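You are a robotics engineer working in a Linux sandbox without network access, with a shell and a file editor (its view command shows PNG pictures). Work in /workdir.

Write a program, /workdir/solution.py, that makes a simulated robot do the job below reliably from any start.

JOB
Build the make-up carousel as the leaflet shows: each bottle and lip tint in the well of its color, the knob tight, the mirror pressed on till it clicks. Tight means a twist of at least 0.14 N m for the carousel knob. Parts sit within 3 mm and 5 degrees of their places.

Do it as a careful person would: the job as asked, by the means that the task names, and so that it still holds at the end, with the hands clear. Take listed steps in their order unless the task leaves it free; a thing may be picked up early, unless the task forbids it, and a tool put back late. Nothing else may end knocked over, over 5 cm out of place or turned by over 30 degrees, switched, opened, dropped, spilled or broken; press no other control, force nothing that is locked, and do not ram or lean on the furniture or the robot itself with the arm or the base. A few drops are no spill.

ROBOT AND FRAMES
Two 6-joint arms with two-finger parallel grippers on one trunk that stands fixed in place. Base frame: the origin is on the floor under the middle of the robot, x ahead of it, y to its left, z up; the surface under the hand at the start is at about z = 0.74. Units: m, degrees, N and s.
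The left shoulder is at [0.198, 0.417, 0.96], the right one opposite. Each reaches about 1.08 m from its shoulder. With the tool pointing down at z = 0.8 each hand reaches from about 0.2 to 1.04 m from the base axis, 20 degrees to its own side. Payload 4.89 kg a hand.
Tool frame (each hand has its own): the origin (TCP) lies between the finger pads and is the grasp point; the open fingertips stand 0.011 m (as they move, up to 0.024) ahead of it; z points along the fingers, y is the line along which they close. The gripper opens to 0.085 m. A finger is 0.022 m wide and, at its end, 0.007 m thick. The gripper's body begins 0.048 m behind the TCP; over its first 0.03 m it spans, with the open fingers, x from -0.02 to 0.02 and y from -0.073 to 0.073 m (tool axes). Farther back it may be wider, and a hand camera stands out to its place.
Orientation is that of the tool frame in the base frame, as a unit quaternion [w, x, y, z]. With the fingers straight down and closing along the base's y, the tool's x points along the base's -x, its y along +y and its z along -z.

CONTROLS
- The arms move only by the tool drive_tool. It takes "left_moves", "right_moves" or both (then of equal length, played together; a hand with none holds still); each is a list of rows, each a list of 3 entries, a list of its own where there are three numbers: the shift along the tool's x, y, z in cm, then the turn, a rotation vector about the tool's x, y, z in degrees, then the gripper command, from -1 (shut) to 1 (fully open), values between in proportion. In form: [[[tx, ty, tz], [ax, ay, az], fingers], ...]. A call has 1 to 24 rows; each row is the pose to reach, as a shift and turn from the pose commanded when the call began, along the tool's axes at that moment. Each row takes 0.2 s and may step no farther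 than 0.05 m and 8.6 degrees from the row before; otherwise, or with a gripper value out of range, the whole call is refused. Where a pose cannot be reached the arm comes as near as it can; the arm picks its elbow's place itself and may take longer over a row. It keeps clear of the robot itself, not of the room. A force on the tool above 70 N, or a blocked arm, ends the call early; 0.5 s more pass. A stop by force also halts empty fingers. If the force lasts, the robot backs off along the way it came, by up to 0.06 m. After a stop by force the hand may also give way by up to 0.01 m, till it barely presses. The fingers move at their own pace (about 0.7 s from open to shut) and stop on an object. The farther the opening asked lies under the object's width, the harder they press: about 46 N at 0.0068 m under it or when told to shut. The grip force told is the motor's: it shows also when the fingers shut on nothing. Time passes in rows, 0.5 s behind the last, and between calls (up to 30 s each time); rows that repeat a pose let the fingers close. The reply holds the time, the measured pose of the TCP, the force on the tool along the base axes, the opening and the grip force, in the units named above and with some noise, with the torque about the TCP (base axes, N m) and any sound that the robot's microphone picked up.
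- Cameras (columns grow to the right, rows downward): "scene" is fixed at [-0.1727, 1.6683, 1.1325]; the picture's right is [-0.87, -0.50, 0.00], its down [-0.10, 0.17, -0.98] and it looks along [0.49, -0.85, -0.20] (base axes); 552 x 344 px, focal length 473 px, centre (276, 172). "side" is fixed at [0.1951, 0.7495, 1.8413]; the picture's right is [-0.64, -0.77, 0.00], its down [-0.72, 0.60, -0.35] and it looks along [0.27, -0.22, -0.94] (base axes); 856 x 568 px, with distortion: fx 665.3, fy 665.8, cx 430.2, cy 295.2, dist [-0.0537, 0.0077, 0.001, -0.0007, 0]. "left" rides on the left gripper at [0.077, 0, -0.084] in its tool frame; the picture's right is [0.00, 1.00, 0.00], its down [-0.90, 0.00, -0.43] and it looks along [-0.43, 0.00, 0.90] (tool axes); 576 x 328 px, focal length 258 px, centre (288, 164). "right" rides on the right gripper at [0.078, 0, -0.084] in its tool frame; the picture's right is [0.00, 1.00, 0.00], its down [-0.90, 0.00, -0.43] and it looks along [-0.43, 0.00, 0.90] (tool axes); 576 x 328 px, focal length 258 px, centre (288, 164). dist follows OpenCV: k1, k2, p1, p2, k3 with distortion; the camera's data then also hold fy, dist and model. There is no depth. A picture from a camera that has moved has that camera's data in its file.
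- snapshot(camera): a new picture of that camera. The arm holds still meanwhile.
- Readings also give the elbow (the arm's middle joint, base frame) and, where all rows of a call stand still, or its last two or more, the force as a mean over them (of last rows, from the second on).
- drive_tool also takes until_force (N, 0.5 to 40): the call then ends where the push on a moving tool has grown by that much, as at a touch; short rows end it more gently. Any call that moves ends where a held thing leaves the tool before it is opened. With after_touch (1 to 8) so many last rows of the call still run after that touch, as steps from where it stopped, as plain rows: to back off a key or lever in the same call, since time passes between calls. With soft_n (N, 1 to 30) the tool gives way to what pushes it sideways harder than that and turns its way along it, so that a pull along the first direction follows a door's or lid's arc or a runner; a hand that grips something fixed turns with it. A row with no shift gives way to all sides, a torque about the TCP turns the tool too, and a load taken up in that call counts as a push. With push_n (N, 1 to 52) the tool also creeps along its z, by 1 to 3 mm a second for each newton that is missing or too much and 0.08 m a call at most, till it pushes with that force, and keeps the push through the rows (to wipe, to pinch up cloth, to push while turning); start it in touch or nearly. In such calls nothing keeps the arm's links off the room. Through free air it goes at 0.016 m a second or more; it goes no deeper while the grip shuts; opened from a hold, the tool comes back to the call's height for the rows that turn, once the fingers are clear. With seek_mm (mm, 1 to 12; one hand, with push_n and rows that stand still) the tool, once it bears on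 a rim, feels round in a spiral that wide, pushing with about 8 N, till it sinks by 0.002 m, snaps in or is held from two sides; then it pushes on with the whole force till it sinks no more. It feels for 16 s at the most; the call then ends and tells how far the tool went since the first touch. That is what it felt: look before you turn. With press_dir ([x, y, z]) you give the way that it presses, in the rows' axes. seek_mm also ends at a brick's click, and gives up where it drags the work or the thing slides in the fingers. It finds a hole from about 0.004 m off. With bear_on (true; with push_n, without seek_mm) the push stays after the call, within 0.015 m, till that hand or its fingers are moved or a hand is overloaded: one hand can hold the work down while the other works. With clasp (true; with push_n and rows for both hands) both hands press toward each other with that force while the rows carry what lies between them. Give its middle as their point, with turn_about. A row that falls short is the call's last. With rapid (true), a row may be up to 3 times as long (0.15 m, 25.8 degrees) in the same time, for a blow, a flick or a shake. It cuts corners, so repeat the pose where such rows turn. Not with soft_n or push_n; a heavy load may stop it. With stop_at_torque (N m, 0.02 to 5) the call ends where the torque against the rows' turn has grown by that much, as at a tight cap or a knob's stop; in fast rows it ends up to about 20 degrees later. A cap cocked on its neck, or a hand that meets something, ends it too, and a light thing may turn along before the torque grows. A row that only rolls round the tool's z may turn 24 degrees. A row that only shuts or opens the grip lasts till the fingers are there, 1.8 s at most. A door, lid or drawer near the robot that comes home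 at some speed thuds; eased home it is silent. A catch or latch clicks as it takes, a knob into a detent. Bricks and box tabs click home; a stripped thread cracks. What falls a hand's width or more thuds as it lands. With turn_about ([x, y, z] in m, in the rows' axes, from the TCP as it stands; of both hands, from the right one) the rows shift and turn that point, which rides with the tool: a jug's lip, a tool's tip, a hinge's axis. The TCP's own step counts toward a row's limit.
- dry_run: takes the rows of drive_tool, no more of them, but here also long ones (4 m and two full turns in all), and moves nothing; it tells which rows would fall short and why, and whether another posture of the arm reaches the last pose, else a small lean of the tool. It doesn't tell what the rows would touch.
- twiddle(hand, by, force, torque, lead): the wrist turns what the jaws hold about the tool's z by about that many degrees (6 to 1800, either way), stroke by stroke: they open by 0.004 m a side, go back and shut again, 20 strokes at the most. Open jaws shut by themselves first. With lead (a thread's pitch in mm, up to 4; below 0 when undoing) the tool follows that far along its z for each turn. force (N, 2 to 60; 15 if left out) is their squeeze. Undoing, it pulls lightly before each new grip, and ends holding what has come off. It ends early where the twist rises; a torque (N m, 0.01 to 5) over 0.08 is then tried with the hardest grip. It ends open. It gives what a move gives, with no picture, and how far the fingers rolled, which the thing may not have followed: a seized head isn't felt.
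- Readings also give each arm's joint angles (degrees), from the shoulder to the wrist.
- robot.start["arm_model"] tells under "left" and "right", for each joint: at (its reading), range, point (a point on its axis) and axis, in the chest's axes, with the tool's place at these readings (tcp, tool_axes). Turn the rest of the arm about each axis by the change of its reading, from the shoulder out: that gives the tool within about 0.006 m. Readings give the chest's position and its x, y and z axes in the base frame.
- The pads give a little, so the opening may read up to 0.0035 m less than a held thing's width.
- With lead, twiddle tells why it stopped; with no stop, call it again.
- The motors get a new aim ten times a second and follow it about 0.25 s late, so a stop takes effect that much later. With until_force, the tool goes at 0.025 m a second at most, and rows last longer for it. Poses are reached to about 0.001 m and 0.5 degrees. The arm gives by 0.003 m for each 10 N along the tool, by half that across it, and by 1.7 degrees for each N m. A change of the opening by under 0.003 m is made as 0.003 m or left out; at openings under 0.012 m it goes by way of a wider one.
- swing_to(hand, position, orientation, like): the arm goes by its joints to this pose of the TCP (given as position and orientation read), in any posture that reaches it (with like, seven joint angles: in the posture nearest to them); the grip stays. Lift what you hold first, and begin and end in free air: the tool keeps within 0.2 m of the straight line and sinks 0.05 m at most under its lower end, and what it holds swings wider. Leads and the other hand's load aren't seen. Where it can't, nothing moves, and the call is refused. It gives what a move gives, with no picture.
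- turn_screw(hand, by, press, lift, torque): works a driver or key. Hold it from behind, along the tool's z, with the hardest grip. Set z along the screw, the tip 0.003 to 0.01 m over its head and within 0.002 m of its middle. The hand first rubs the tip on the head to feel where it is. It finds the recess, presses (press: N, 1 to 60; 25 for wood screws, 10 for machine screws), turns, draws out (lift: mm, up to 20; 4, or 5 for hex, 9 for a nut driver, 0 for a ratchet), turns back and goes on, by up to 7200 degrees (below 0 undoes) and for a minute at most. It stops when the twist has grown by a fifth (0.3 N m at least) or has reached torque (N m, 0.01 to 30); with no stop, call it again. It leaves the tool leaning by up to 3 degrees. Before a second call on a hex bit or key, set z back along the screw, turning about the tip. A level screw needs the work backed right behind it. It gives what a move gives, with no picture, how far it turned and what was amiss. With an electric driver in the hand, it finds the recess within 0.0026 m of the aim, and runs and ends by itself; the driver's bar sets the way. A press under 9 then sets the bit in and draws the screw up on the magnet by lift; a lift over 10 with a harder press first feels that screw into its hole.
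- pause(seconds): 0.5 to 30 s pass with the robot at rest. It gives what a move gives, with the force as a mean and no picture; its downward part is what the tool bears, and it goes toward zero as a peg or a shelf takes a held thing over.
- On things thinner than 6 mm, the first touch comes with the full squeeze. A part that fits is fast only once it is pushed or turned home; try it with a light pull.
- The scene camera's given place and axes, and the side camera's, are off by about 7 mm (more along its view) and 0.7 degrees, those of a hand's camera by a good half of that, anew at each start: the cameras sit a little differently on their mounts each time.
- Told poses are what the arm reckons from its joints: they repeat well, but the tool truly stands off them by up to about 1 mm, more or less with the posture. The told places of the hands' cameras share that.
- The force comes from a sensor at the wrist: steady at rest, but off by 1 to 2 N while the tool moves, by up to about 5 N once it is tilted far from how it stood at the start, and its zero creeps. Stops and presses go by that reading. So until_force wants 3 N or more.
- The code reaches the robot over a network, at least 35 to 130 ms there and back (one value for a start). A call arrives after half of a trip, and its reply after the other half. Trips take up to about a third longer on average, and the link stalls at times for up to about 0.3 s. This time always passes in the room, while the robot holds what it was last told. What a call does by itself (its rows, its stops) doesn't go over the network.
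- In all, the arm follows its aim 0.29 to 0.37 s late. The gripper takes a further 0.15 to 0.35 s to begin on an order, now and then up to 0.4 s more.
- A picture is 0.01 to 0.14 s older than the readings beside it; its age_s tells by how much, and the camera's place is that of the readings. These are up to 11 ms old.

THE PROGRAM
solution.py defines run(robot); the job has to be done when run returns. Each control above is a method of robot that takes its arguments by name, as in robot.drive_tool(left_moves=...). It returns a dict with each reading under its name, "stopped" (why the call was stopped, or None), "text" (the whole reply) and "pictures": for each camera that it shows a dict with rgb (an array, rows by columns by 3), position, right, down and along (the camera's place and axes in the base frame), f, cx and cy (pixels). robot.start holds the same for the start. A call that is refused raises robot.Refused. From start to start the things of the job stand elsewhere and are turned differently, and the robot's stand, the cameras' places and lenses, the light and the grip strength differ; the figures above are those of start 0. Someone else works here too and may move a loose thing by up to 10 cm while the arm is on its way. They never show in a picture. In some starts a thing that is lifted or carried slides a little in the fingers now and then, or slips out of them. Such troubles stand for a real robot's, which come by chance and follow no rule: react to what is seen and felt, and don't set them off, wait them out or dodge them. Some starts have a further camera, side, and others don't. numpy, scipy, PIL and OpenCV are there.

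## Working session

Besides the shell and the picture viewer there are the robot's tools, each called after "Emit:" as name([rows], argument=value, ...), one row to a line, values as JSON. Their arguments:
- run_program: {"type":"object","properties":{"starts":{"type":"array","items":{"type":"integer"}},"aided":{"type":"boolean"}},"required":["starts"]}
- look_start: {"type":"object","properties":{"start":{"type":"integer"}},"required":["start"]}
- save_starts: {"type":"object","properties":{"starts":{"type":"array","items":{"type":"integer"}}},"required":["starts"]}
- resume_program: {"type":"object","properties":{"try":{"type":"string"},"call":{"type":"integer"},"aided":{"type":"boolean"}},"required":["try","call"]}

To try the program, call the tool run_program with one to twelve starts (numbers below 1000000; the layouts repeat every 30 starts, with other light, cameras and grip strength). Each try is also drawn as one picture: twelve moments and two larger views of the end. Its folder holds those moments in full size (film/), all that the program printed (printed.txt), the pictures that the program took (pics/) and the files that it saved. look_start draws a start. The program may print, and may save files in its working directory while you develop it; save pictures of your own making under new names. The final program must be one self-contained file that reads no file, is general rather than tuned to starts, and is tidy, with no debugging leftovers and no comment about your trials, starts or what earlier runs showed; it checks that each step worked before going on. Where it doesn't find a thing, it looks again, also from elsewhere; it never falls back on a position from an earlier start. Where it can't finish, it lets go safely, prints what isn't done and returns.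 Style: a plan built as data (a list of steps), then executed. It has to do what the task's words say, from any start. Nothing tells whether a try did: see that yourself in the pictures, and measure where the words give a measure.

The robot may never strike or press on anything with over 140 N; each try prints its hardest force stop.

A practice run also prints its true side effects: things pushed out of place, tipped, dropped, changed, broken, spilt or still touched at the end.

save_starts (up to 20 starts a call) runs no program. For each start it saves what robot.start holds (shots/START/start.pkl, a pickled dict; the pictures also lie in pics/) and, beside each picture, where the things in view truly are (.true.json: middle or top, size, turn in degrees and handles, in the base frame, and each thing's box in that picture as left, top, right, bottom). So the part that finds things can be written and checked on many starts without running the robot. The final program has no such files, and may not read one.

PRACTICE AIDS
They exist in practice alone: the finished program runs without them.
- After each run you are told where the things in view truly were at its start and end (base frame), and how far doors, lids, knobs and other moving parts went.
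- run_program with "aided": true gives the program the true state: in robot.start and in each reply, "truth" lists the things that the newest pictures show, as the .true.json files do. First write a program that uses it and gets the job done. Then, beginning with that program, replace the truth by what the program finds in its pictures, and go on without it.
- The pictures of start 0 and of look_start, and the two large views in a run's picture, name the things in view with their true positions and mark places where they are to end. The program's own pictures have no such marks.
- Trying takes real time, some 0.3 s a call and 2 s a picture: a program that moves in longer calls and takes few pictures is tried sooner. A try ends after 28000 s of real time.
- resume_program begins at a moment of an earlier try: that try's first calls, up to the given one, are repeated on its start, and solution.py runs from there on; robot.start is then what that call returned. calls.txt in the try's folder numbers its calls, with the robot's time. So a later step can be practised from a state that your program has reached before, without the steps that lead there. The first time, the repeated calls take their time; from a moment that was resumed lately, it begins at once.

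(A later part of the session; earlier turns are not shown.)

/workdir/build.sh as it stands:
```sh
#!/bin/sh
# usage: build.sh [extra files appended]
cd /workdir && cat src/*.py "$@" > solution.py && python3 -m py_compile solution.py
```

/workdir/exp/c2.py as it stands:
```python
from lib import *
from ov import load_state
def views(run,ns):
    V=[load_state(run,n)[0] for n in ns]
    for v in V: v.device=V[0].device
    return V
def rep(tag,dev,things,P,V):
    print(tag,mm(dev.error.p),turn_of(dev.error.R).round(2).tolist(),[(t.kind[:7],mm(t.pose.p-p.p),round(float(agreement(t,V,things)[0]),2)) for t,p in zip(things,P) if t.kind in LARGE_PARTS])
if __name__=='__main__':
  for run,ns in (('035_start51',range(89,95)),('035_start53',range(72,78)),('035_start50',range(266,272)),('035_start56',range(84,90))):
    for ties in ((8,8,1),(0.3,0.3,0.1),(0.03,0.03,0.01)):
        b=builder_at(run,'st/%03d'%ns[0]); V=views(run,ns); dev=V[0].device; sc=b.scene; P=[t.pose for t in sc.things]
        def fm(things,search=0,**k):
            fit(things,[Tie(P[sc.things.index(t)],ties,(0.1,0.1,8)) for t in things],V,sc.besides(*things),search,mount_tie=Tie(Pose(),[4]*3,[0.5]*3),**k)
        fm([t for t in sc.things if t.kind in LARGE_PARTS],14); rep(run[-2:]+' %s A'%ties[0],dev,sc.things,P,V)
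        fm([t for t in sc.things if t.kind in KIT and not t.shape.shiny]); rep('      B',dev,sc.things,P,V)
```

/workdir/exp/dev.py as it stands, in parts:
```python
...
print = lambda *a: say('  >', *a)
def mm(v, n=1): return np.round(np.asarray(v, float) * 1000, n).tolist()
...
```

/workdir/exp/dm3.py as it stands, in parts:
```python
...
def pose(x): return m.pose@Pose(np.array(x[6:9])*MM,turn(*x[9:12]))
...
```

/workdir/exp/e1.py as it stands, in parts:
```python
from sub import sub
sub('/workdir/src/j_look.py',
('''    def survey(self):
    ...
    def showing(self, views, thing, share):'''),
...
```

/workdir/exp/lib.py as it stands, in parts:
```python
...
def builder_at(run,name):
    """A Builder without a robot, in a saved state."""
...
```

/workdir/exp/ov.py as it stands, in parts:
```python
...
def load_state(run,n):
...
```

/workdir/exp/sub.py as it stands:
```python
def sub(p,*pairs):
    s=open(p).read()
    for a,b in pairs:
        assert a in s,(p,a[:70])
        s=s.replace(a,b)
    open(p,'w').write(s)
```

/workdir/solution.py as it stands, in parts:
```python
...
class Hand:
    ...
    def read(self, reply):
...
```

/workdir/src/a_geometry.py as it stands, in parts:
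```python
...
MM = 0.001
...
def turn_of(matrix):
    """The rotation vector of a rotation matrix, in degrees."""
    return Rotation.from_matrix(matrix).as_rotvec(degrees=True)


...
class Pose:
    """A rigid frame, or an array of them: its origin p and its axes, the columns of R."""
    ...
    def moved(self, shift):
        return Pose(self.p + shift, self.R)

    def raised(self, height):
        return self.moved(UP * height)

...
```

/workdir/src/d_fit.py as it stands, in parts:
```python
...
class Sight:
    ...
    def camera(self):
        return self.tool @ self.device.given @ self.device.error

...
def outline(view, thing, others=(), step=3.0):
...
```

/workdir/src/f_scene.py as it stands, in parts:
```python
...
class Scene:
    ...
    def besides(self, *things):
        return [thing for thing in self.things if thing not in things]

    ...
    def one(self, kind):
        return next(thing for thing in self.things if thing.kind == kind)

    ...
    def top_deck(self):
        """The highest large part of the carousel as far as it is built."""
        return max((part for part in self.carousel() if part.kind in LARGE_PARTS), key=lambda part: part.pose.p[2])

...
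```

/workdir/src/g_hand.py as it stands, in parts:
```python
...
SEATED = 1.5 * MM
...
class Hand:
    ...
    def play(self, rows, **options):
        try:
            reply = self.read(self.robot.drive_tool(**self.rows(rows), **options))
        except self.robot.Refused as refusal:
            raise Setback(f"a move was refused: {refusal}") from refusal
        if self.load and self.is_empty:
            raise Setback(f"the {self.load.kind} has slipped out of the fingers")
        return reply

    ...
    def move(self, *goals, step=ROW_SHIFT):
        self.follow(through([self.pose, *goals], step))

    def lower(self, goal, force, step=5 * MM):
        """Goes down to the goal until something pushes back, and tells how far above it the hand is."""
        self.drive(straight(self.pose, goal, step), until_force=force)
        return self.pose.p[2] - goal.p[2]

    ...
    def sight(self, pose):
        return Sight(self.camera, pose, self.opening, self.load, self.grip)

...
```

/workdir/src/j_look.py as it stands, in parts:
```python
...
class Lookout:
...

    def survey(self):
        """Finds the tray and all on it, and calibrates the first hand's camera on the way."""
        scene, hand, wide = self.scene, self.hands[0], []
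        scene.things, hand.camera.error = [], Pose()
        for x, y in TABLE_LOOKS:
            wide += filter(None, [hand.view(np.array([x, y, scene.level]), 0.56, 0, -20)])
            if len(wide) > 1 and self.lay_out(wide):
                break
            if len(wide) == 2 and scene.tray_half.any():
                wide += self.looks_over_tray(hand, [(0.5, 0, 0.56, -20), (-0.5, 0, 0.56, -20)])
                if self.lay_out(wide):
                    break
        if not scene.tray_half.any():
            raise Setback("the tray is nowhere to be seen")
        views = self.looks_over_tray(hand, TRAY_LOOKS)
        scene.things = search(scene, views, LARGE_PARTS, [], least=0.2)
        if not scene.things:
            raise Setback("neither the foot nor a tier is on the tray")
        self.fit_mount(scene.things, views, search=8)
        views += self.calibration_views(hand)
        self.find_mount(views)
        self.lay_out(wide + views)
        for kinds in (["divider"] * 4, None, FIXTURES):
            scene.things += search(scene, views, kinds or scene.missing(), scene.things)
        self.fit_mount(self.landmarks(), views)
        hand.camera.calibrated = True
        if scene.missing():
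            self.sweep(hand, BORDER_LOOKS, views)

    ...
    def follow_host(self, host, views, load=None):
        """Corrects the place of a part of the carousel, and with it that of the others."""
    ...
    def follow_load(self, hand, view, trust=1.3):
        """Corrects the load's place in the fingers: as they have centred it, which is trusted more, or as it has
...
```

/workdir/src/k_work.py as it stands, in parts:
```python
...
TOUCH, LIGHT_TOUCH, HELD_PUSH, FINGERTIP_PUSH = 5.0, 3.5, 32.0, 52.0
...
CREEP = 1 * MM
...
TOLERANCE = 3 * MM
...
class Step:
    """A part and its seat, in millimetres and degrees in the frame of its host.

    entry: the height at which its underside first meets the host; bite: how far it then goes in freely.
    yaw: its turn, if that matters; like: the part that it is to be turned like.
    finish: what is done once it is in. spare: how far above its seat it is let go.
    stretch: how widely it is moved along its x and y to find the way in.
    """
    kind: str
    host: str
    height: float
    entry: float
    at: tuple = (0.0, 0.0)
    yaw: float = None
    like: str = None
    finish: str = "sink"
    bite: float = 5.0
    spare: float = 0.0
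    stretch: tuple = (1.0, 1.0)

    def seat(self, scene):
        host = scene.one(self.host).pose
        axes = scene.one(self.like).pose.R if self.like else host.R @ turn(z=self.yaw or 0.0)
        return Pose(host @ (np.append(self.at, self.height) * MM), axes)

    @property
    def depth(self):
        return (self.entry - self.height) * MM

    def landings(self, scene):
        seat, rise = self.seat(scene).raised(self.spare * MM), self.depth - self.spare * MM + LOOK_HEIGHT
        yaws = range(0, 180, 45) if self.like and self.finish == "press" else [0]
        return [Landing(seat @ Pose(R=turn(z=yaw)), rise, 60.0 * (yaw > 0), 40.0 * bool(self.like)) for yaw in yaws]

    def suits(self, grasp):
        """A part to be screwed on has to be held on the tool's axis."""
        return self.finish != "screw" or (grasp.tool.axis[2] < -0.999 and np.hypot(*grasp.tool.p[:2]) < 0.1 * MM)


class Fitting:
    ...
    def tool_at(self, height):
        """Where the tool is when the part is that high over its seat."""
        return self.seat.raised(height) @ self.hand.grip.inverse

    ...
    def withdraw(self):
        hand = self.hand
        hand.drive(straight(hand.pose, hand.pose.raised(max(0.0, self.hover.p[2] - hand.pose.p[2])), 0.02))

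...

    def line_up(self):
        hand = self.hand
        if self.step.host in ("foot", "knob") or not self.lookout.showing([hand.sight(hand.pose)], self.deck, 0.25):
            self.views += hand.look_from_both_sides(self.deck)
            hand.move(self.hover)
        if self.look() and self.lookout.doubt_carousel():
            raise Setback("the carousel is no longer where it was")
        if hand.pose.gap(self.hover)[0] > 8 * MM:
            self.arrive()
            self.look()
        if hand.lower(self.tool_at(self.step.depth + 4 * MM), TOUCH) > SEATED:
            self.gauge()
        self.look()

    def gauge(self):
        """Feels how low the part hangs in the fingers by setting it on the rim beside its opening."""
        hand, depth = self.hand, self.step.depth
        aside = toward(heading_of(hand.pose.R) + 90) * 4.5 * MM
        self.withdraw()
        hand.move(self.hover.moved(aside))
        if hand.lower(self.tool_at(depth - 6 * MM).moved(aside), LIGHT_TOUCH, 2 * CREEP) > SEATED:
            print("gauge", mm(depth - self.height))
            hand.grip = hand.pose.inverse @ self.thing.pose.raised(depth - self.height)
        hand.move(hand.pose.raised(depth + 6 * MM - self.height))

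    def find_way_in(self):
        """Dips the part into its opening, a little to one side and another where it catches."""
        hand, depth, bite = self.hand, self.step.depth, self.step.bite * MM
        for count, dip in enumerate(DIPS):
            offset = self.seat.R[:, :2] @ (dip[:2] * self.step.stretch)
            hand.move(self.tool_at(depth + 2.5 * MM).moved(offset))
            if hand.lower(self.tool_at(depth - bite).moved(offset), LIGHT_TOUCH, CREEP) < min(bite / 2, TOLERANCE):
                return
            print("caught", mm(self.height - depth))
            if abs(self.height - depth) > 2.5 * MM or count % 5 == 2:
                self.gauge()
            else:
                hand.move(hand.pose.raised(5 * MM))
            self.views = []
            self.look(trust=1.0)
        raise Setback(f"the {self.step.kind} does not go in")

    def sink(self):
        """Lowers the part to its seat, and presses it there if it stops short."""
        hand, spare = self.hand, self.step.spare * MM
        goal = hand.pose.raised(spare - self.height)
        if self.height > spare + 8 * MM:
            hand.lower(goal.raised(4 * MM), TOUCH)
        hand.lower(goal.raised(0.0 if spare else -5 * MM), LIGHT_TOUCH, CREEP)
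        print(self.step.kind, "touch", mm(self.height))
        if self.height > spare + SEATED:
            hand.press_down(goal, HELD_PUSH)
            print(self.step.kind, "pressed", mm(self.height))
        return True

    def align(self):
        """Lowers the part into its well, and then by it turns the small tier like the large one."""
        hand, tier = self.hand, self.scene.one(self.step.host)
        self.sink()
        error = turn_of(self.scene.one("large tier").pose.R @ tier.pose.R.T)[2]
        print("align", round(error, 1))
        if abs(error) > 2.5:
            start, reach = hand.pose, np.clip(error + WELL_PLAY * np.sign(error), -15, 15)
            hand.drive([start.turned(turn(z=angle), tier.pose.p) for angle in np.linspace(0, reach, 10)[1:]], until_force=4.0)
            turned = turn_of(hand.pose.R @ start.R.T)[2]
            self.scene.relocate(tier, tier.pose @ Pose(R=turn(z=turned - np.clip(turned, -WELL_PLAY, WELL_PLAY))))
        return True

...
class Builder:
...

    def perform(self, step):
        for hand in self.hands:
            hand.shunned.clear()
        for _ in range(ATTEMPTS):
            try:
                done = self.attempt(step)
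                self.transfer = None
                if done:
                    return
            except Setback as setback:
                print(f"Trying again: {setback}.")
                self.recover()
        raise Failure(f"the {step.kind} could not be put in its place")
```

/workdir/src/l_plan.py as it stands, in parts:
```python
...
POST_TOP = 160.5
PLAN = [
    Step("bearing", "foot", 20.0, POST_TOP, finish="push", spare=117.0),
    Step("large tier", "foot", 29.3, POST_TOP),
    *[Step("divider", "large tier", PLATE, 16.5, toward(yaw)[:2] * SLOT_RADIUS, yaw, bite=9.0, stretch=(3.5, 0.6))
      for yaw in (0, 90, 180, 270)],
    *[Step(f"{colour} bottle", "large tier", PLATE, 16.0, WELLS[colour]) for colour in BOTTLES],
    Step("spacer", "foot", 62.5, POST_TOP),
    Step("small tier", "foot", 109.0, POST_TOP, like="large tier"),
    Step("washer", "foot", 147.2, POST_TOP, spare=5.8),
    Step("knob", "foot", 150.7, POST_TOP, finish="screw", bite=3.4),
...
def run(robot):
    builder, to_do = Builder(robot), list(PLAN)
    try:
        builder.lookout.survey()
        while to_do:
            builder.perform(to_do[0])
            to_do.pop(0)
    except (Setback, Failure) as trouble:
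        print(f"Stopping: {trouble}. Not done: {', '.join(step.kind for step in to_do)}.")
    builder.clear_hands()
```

```bash
cd /workdir; cat > exp/e2.py <<'EOF'
from sub import sub
sub('/workdir/src/k_work.py',
('''    entry: the height at which its underside first meets the host; bite: how far it then goes in freely.
''','''    entry: the height at which its underside first meets the host; bite: how far it then goes in freely, if not
    all the way.
'''),
('''    finish: str = "sink"
    bite: float = 5.0
''','''    finish: str = "leave"
    bite: float = None
'''),
('''        if hand.lower(self.tool_at(depth - 6 * MM).moved(aside), LIGHT_TOUCH, 2 * CREEP) > SEATED:''',
'''        if hand.lower(self.tool_at(depth - 9 * MM).moved(aside), LIGHT_TOUCH, 2 * CREEP) > SEATED:'''),
('''        hand, depth, bite = self.hand, self.step.depth, self.step.bite * MM
''','''        hand, depth = self.hand, self.step.depth
        bite, overshoot = (self.step.bite * MM, 0.0) if self.step.bite else (depth, 5 * MM)
'''),
('''            if hand.lower(self.tool_at(depth - bite).moved(offset), LIGHT_TOUCH, CREEP) < min(bite / 2, TOLERANCE):
                return
''','''            left = hand.lower(self.tool_at(depth - bite - overshoot).moved(offset), LIGHT_TOUCH, CREEP) - overshoot
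            print("dip", mm(left))
            if abs(left) < min(bite / 2, TOLERANCE):
                return
'''),
('''    def sink(self):''','''    def leave(self):
        return True

    def sink(self):'''),
('''        """Lowers the part into its well, and then by it turns the small tier like the large one."""
        hand, tier = self.hand, self.scene.one(self.step.host)
        self.sink()
''','''        """Turns the small tier like the large one by the part that is held in its well."""
        hand, tier = self.hand, self.scene.one(self.step.host)
'''),
('''    def perform(self, step):''','''    def survey(self):
        for tries_left in (2, 1, 0):
            try:
                return self.lookout.survey()
            except Setback as setback:
                if not tries_left:
                    raise
                print(f"Looking again: {setback}.")

    def perform(self, step):'''),
)
sub('/workdir/src/l_plan.py',
('finish="push", spare','finish="push", bite=5.0, spare'),
('29.3, POST_TOP),','29.3, POST_TOP, finish="sink", bite=5.0),'),
('yaw, bite=9.0, stretch','yaw, stretch'),
('62.5, POST_TOP),','62.5, POST_TOP, finish="sink", bite=5.0),'),
('like="large tier"),','like="large tier", finish="sink", bite=5.0),'),
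('POST_TOP, spare=5.8','POST_TOP, finish="sink", bite=5.0, spare=5.8'),
('builder.lookout.survey()','builder.survey()'))
sub('/workdir/src/j_look.py',
('''        scene.things, hand.camera.error = [], Pose()
''','''        scene.things, hand.camera.error, self.last_seen, self.carousel_in_doubt = [], Pose(), {}, False
'''))
EOF
cd exp; python e2.py; cd ..; ./lg 035_start52 130 | grep -v '^load\|^seen' | sed -n '/CP 15/,$p' | cut -c1-120 | head -70
```

```text
CP 15 call 658 t=939 cpu=129 pic=192 orange tint
take #667 orange tint left c34 lean -38 world 52/37 tip [0,0,53.0] gap 6
#676 uf7.0 z=764.6 F=[-0.8,-0.3,-0.3] w=30.0 | 
host small tier 0.69 [0,-0.23,-0.23] [0.1,0,-0.1]
#692 uf5.0 z=949.0 F=[-0.2,1.0,-0.4] w=17.2 | 
host small tier 0.44 [0.04,0.09,-0.08] [-7.3,0,9.6]
#695 uf3.5 z=944.5 F=[-0.6,1.2,1.9] w=17.2 | r 6: TOUCH
> caught -0.4
#699 uf3.5 z=944.2 F=[-0.9,0.7,0.6] w=17.2 | r 8: TOUCH
> caught -0.7
#703 uf3.5 z=944.2 F=[-1.1,1.2,0.5] w=17.2 | r 8: TOUCH
> caught -0.7
#706 uf3.5 z=944.4 F=[-0.7,1.2,1.4] w=17.2 | r 18: TOUCH
> gauge 0.5
#710 uf3.5 z=943.8 F=[-0.6,0.3,0.9] w=17.2 | r 7: TOUCH
> caught -0.6
#714 uf3.5 z=944.2 F=[-1.1,0.8,0.4] w=17.2 | r 7: TOUCH
> caught -0.2
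#718 uf3.5 z=943.9 F=[-0.3,1.7,0.7] w=17.2 | r 8: TOUCH
> caught -0.5
#722 uf3.5 z=943.8 F=[0.2,0.8,1.1] w=17.2 | r 7: TOUCH
> caught -0.6
#726 uf3.5 z=944.2 F=[-0.5,0.8,1.9] w=17.2 | r 6: TOUCH
> caught -0.2
#729 uf3.5 z=944.0 F=[-0.7,0.9,0.9] w=17.2 | r 19: TOUCH
> gauge 0.4
#733 uf3.5 z=943.9 F=[-0.9,0.8,0.8] w=17.2 | r 7: TOUCH
> caught -0.1
#737 uf3.5 z=943.6 F=[-0.5,1.1,0.1] w=17.2 | r 7: TOUCH
> caught -0.4
#741 uf3.5 z=943.9 F=[-1.3,0.9,1.4] w=17.2 | r 6: TOUCH
> caught -0.1
#745 uf3.5 z=946.2 F=[0,1.4,-0.2] w=17.2 | 
#746 uf3.5 z=944.1 F=[-1.4,1.6,1.1] w=17.2 | r 6: TOUCH
> orange tint touch 3.5
#747 uf32.0 z=943.9 F=[-1.8,1.6,5.5] w=17.2 | 
#748 uf27.6 z=943.8 F=[-2.0,1.9,10.9] w=17.2 | 
#749 uf22.2 z=943.4 F=[-2.4,1.7,17.8] w=17.2 | 
#750 uf15.3 z=943.2 F=[-1.9,2.0,21.1] w=17.2 | 
#751 uf12.0 z=943.0 F=[-0.8,0.7,25.5] w=17.2 | 
#752 uf7.60 z=942.8 F=[-0.4,0,30.2] w=17.2 | 
> orange tint pressed 2.8
> align 10.8
#754 uf4.0 z=943.2 F=[-2.2,-0.5,3.1] w=17.2 | 
host small tier 0.78 [-0.03,-0.02,0.02] [3.6,0.1,-4.5]
host small tier 0.78 [0.4,-0.4,0.76] [0.1,0,0.3]
> seated orange tint 0.18 [-3.0,0,-8.0] 2.6 True
> Trying again: the orange tint is not on its seat.
take #790 orange tint left c38 lean 45 world 45/45 tip [0,0,53.0] gap 6
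#800 uf7.0 z=777.4 F=[-0.9,0.3,0] w=30.0 | 
host small tier 0.83 [-0.06,-0.08,-0.19] [0.1,0,0.1]
#810 uf5.0 z=946.5 F=[-0.7,0.3,-0.5] w=17.2 | 
host small tier 0.83 [0.02,0.04,-0.16] [-0.2,0,-0.2]
#813 uf3.5 z=956.9 F=[-1.2,-0.2,-1.5] w=17.2 | 
#814 uf3.5 z=946.1 F=[-0.7,-1.0,-0.7] w=17.2 | 
> orange tint touch -5.2
> align -5.7
#815 uf4.0 z=946.2 F=[-0.7,-0.6,-1.6] w=17.2 | 
host small tier 0.38 [0,0,0] [0,0,0]
host small tier 0.78 [-0.12,0.3,0.12] [-1.0,0,-5.6]
> seated orange tint 0.17 [-3.0,0,-8.0] 0 True
> Trying again: the orange tint is not on its seat.
take #851 brown tint left c0 lean -0 world 0/0 tip [0,0,30.0] gap 6
#860 uf7.0 z=803.0 F=[-0.8,-0.5,-0.2] w=30.0 | 
#868 uf5.0 z=805.8 F=[-0.6,0.2,1.1] w=18.1 | 
#869 uf3.0 z=801.4 F=[-0.4,-0.9,0.8] w=18.1 | r 8: TOUCH
take #880 brown tint left c0 lean -0 world 0/0 tip [0,0,30.0] gap 6
#889 uf7.0 z=803.1 F=[-0.6,-0.5,-0.2] w=30.4 | 
#897 uf5.0 z=806.6 F=[0.1,0,0.2] w=18.1 | 
#898 uf3.0 z=801.4 F=[0.1,0.4,-0.3] w=18.1 | r 8: TOUCH
```

```bash
cd /workdir; ./lg 035_start52 130 | sed -n '/CP 15/,$p' | grep '^load\|^host\|take' | cut -c1-120 | head -12;  ./lg 035_start52 130 | sed -n '/#790/,$p' | grep '^load\|^host\|take' | cut -c1-120 | head -7; cat > exp/c5.py <<'EOF'
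from c2 import *
import re
# replays the looks of each fitting: load and host
run=sys.argv[1]
for ns in eval(sys.argv[2]):
    b=builder_at(run,'st/%03d'%ns[-1]); V=views(run,ns); sc=b.scene; hand=b.hands[load_state(run,ns[-1])[2]['side']=='right']
    for v in V: v.load=hand.load
    hand.last_down=np.array([0.6,0,0.8]) if len(sys.argv)>3 else -hand.pose.R[2]
    g=hand.grip; s=b.lookout.follow_load(hand,V[-1]); deck=sc.top_deck(); p=deck.pose
    print(ns,'load %.2f'%s,mm(hand.grip.p-g.p),'share %.2f'%outline(V[-1],hand.load,[o.placed for o in sc.besides(hand.load)],6.0).share,end=' ')
    s=b.lookout.follow_host(deck,V,hand.load); print('host %.2f'%s,mm(deck.pose.p-p.p),turn_of(deck.pose.R@p.R.T).round(1))
EOF
```

```text
take #667 orange tint left c34 lean -38 world 52/37 tip [0,0,53.0] gap 6
load p200 0.7 [0,-0.17,0] [0,0,0] w17.2 TRUE [0,1.0,0] t90/90
load p203 0.87 [0,0.02,0] [0,0,0] w17.2 TRUE [-1.0,0,0] t1/0
host small tier 0.69 [0,-0.23,-0.23] [0.1,0,-0.1]
load p204 0.89 [0,0.05,0] [0,0,0] w17.2 TRUE [0,1.0,0] t1/0
host small tier 0.44 [0.04,0.09,-0.08] [-7.3,0,9.6]
load p205 0.82 [-0.01,-0.09,-0.01] [0,0,-0.1] w17.2 TRUE [0,0,1.0] t0/0
load p206 0.82 [-0.01,-0.01,0] [0,0,0] w17.2 TRUE [-1.0,0,0] t1/0
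load p207 0.81 [-0.14,0.01,-0.07] [0,-0.1,0] w17.2 TRUE [0,0,0] t0/0
load p208 0.82 [-0.31,0.04,-0.14] [0,-0.3,0] w17.2 TRUE [0,0,0] t0/0
load p209 0.86 [-0.51,-0.03,-0.25] [0,-0.5,0] w17.2 TRUE [0,-1.0,0] t0/1
load p210 0.83 [0.25,0.05,0.12] [0,0.2,0] w17.2 TRUE [0,0,1.0] t1/1
take #790 orange tint left c38 lean 45 world 45/45 tip [0,0,53.0] gap 6
load p232 0.77 [-0.03,0.05,0.03] [0,0,0] w17.2 TRUE [0,-1.0,-1.0] t90/87
load p233 0.71 [0.01,0.04,0.02] [0,0,0] w17.2 TRUE [1.0,0,0] t3/0
host small tier 0.83 [-0.06,-0.08,-0.19] [0.1,0,0.1]
load p234 0.32 [11.79,-0.11,15.84] [0.1,0.1,0.1] w17.2 TRUE [-2.0,1.0,20.0] t3/0
host small tier 0.83 [0.02,0.04,-0.16] [-0.2,0,-0.2]
host small tier 0.38 [0,0,0] [0,0,0]
```

```bash
cd /workdir/exp; export OMP_NUM_THREADS=1 OPENBLAS_NUM_THREADS=1; python c5.py 035_start52 "[[201,202,203],[201,202,203,204],[205],[206],[233],[233,234]]" s; python ov.py 035_start52 "[201,202,203,204,205,234]" 3 0.9
```

```text
[201, 202, 203] load 0.87 [0.0, 0.0, 0.0] share 0.73 host 0.69 [0.1, 0.2, 0.2] [-0.   0.   0.1]
[201, 202, 203, 204] load 0.89 [-0.0, 0.1, 0.0] share 0.73 host 0.69 [0.0, -0.0, 0.2] [0.  0.  0.1]
[205] load 0.82 [-0.0, -0.1, -0.0] share 0.73 host 0.00 [0.0, 0.0, 0.0] [0. 0. 0.]
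[206] load 0.82 [-0.0, -0.0, 0.0] share 0.73 host 0.00 [0.0, 0.0, 0.0] [0. 0. 0.]
[233] load 0.71 [0.0, 0.0, 0.0] share 0.64 host 0.83 [-0.1, -0.0, 0.2] [-0.  -0.  -0.2]
[233, 234] load 0.00 [0.0, 0.0, 0.0] share 0.25 host 0.83 [-0.1, 0.1, 0.1] [-0.  -0.   0.3]
```

View /workdir/pics/a.png

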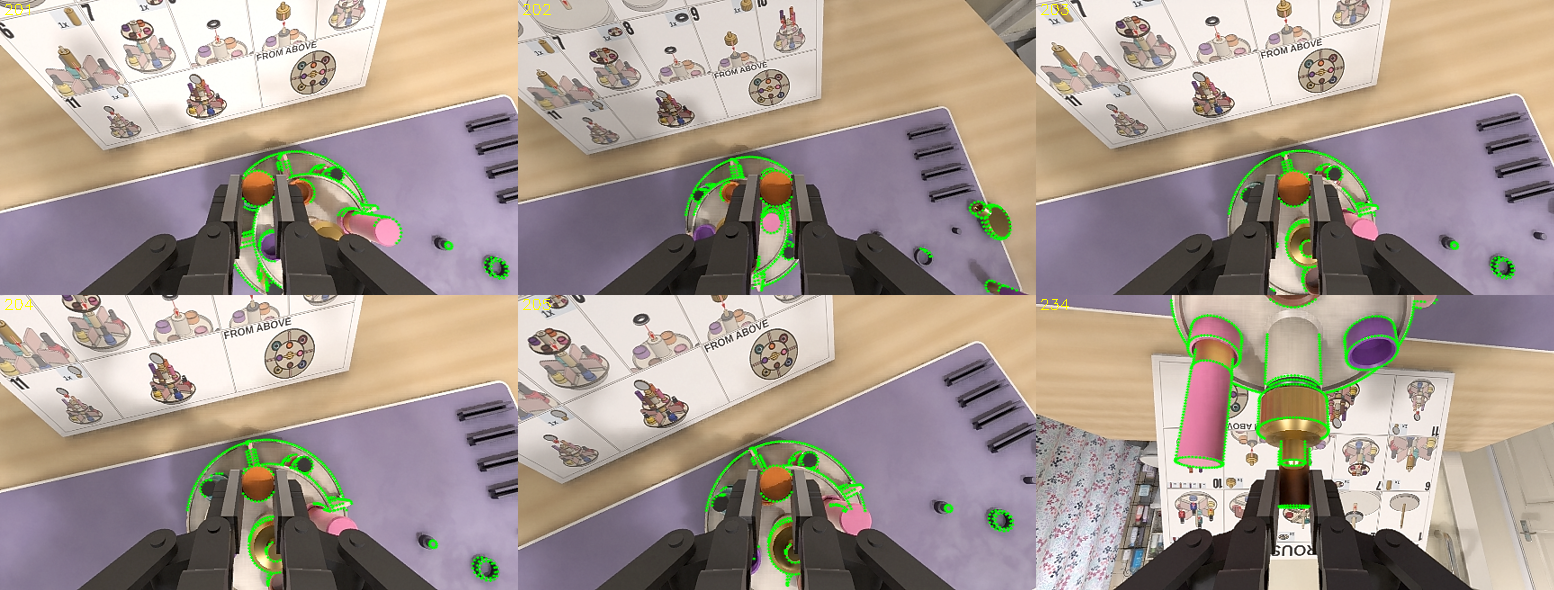

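```bash
cd /workdir; cat > exp/e3.py <<'EOF'
from sub import sub
sub('/workdir/src/k_work.py',
('''    def line_up(self):
        hand = self.hand
        if self.step.host in ("foot", "knob") or not self.lookout.showing([hand.sight(hand.pose)], self.deck, 0.25):
''','''    @property
    def hides_deck(self):
        return not self.lookout.showing([self.hand.sight(self.hand.pose)], self.deck, 0.25)

    def line_up(self):
        hand = self.hand
        if self.step.host in ("foot", "knob") or self.hides_deck:
'''),
('''            if abs(self.height - depth) > 2.5 * MM or count % 5 == 2:
                self.gauge()
            else:
                hand.move(hand.pose.raised(5 * MM))
            self.views = []
''','''            self.views = []
            if abs(self.height - depth) > 2.5 * MM or count % 5 == 2:
                self.gauge()
                if self.hides_deck:
                    self.withdraw()
                    self.line_up()
            else:
                hand.move(hand.pose.raised(5 * MM))
'''))
EOF
cd exp; python e3.py; cd ..; for r in runs/032* runs/035*; do echo "$r: $(grep -h 'Trying\|Stopping' $r/log.txt | sed 's/.*again: the //; s/ of the fingers//; s/is no longer where it was/gone/; s/.*Stopping/STOP/; s/Not done.*//' | uniq -c | tr -s ' ' | tr '\n' ';' | cut -c1-330)"; done
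```

```text
runs/032_start30:  1 large tier has slipped out.; 1 large tier gone.; 1 STOP: there is no way to take the mirror. ;
runs/032_start34:  1 STOP: there is no way to take the mirror. ;
runs/032_start35: 
runs/032_start36:  2 divider gone.; 1 mirror is not on its seat.; 9 mirror is nowhere to be seen.; 1 STOP: the mirror could not be put in its place. ;
runs/032_start37:  1 divider gone.; 1 fingers have missed the mirror.;
runs/032_start38:  1 bearing has slipped out.;
runs/032_start39:  1 divider is not on its seat.; 1 divider gone.; 1 STOP: the divider could not be put in its place. ;
runs/032_start40:  1 bearing has slipped out.;
runs/032_start44: 
runs/032_start55:  1 fingers have missed the bearing.; 1 STOP: there is no way to take the mirror. ;
runs/035_start47:  1 teal bottle has slipped out.; 1 fingers have missed the small tier.;
runs/035_start48:  1 spacer gone.;
runs/035_start49:  1 red bottle has slipped out.; 9 red bottle is nowhere to be seen.; 1 STOP: the red bottle could not be put in its place. ;
runs/035_start50:  1 large tier gone.; 1 divider is not on its seat.;
runs/035_start51:  1 bearing has slipped out.; 1 divider has slipped out.; 1 > Trying again: no way to the large tier.; 2 fingers have missed the divider.; 1 teal bottle has slipped out.; 1 spacer has slipped out.;
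runs/035_start52:  2 orange tint is not on its seat.; 1 STOP: the orange tint could not be put in its place. ;
runs/035_start53: 
runs/035_start54:  1 mirror does not go in.; 1 fingers have missed the mirror.;
runs/035_start56:  1 pink tint gone.; 1 divider does not go in.; 1 washer gone.; 1 carousel gone.; 2 spacer gone.; 1 divider is not on its seat.; 3 divider gone.; 1 STOP: the divider could not be put in its place. ;
runs/035_start57: 
```

```bash
cd /workdir; ./build.sh exp/dev.py; cat dev.json; python -c "import ast;ast.parse(open('solution.py').read())"; df -h . | tail -1; du -sh runs
```

```text
{"text":200}
/dev/vda        252G  3.2G   78G   4% /
1.6G	runs
```

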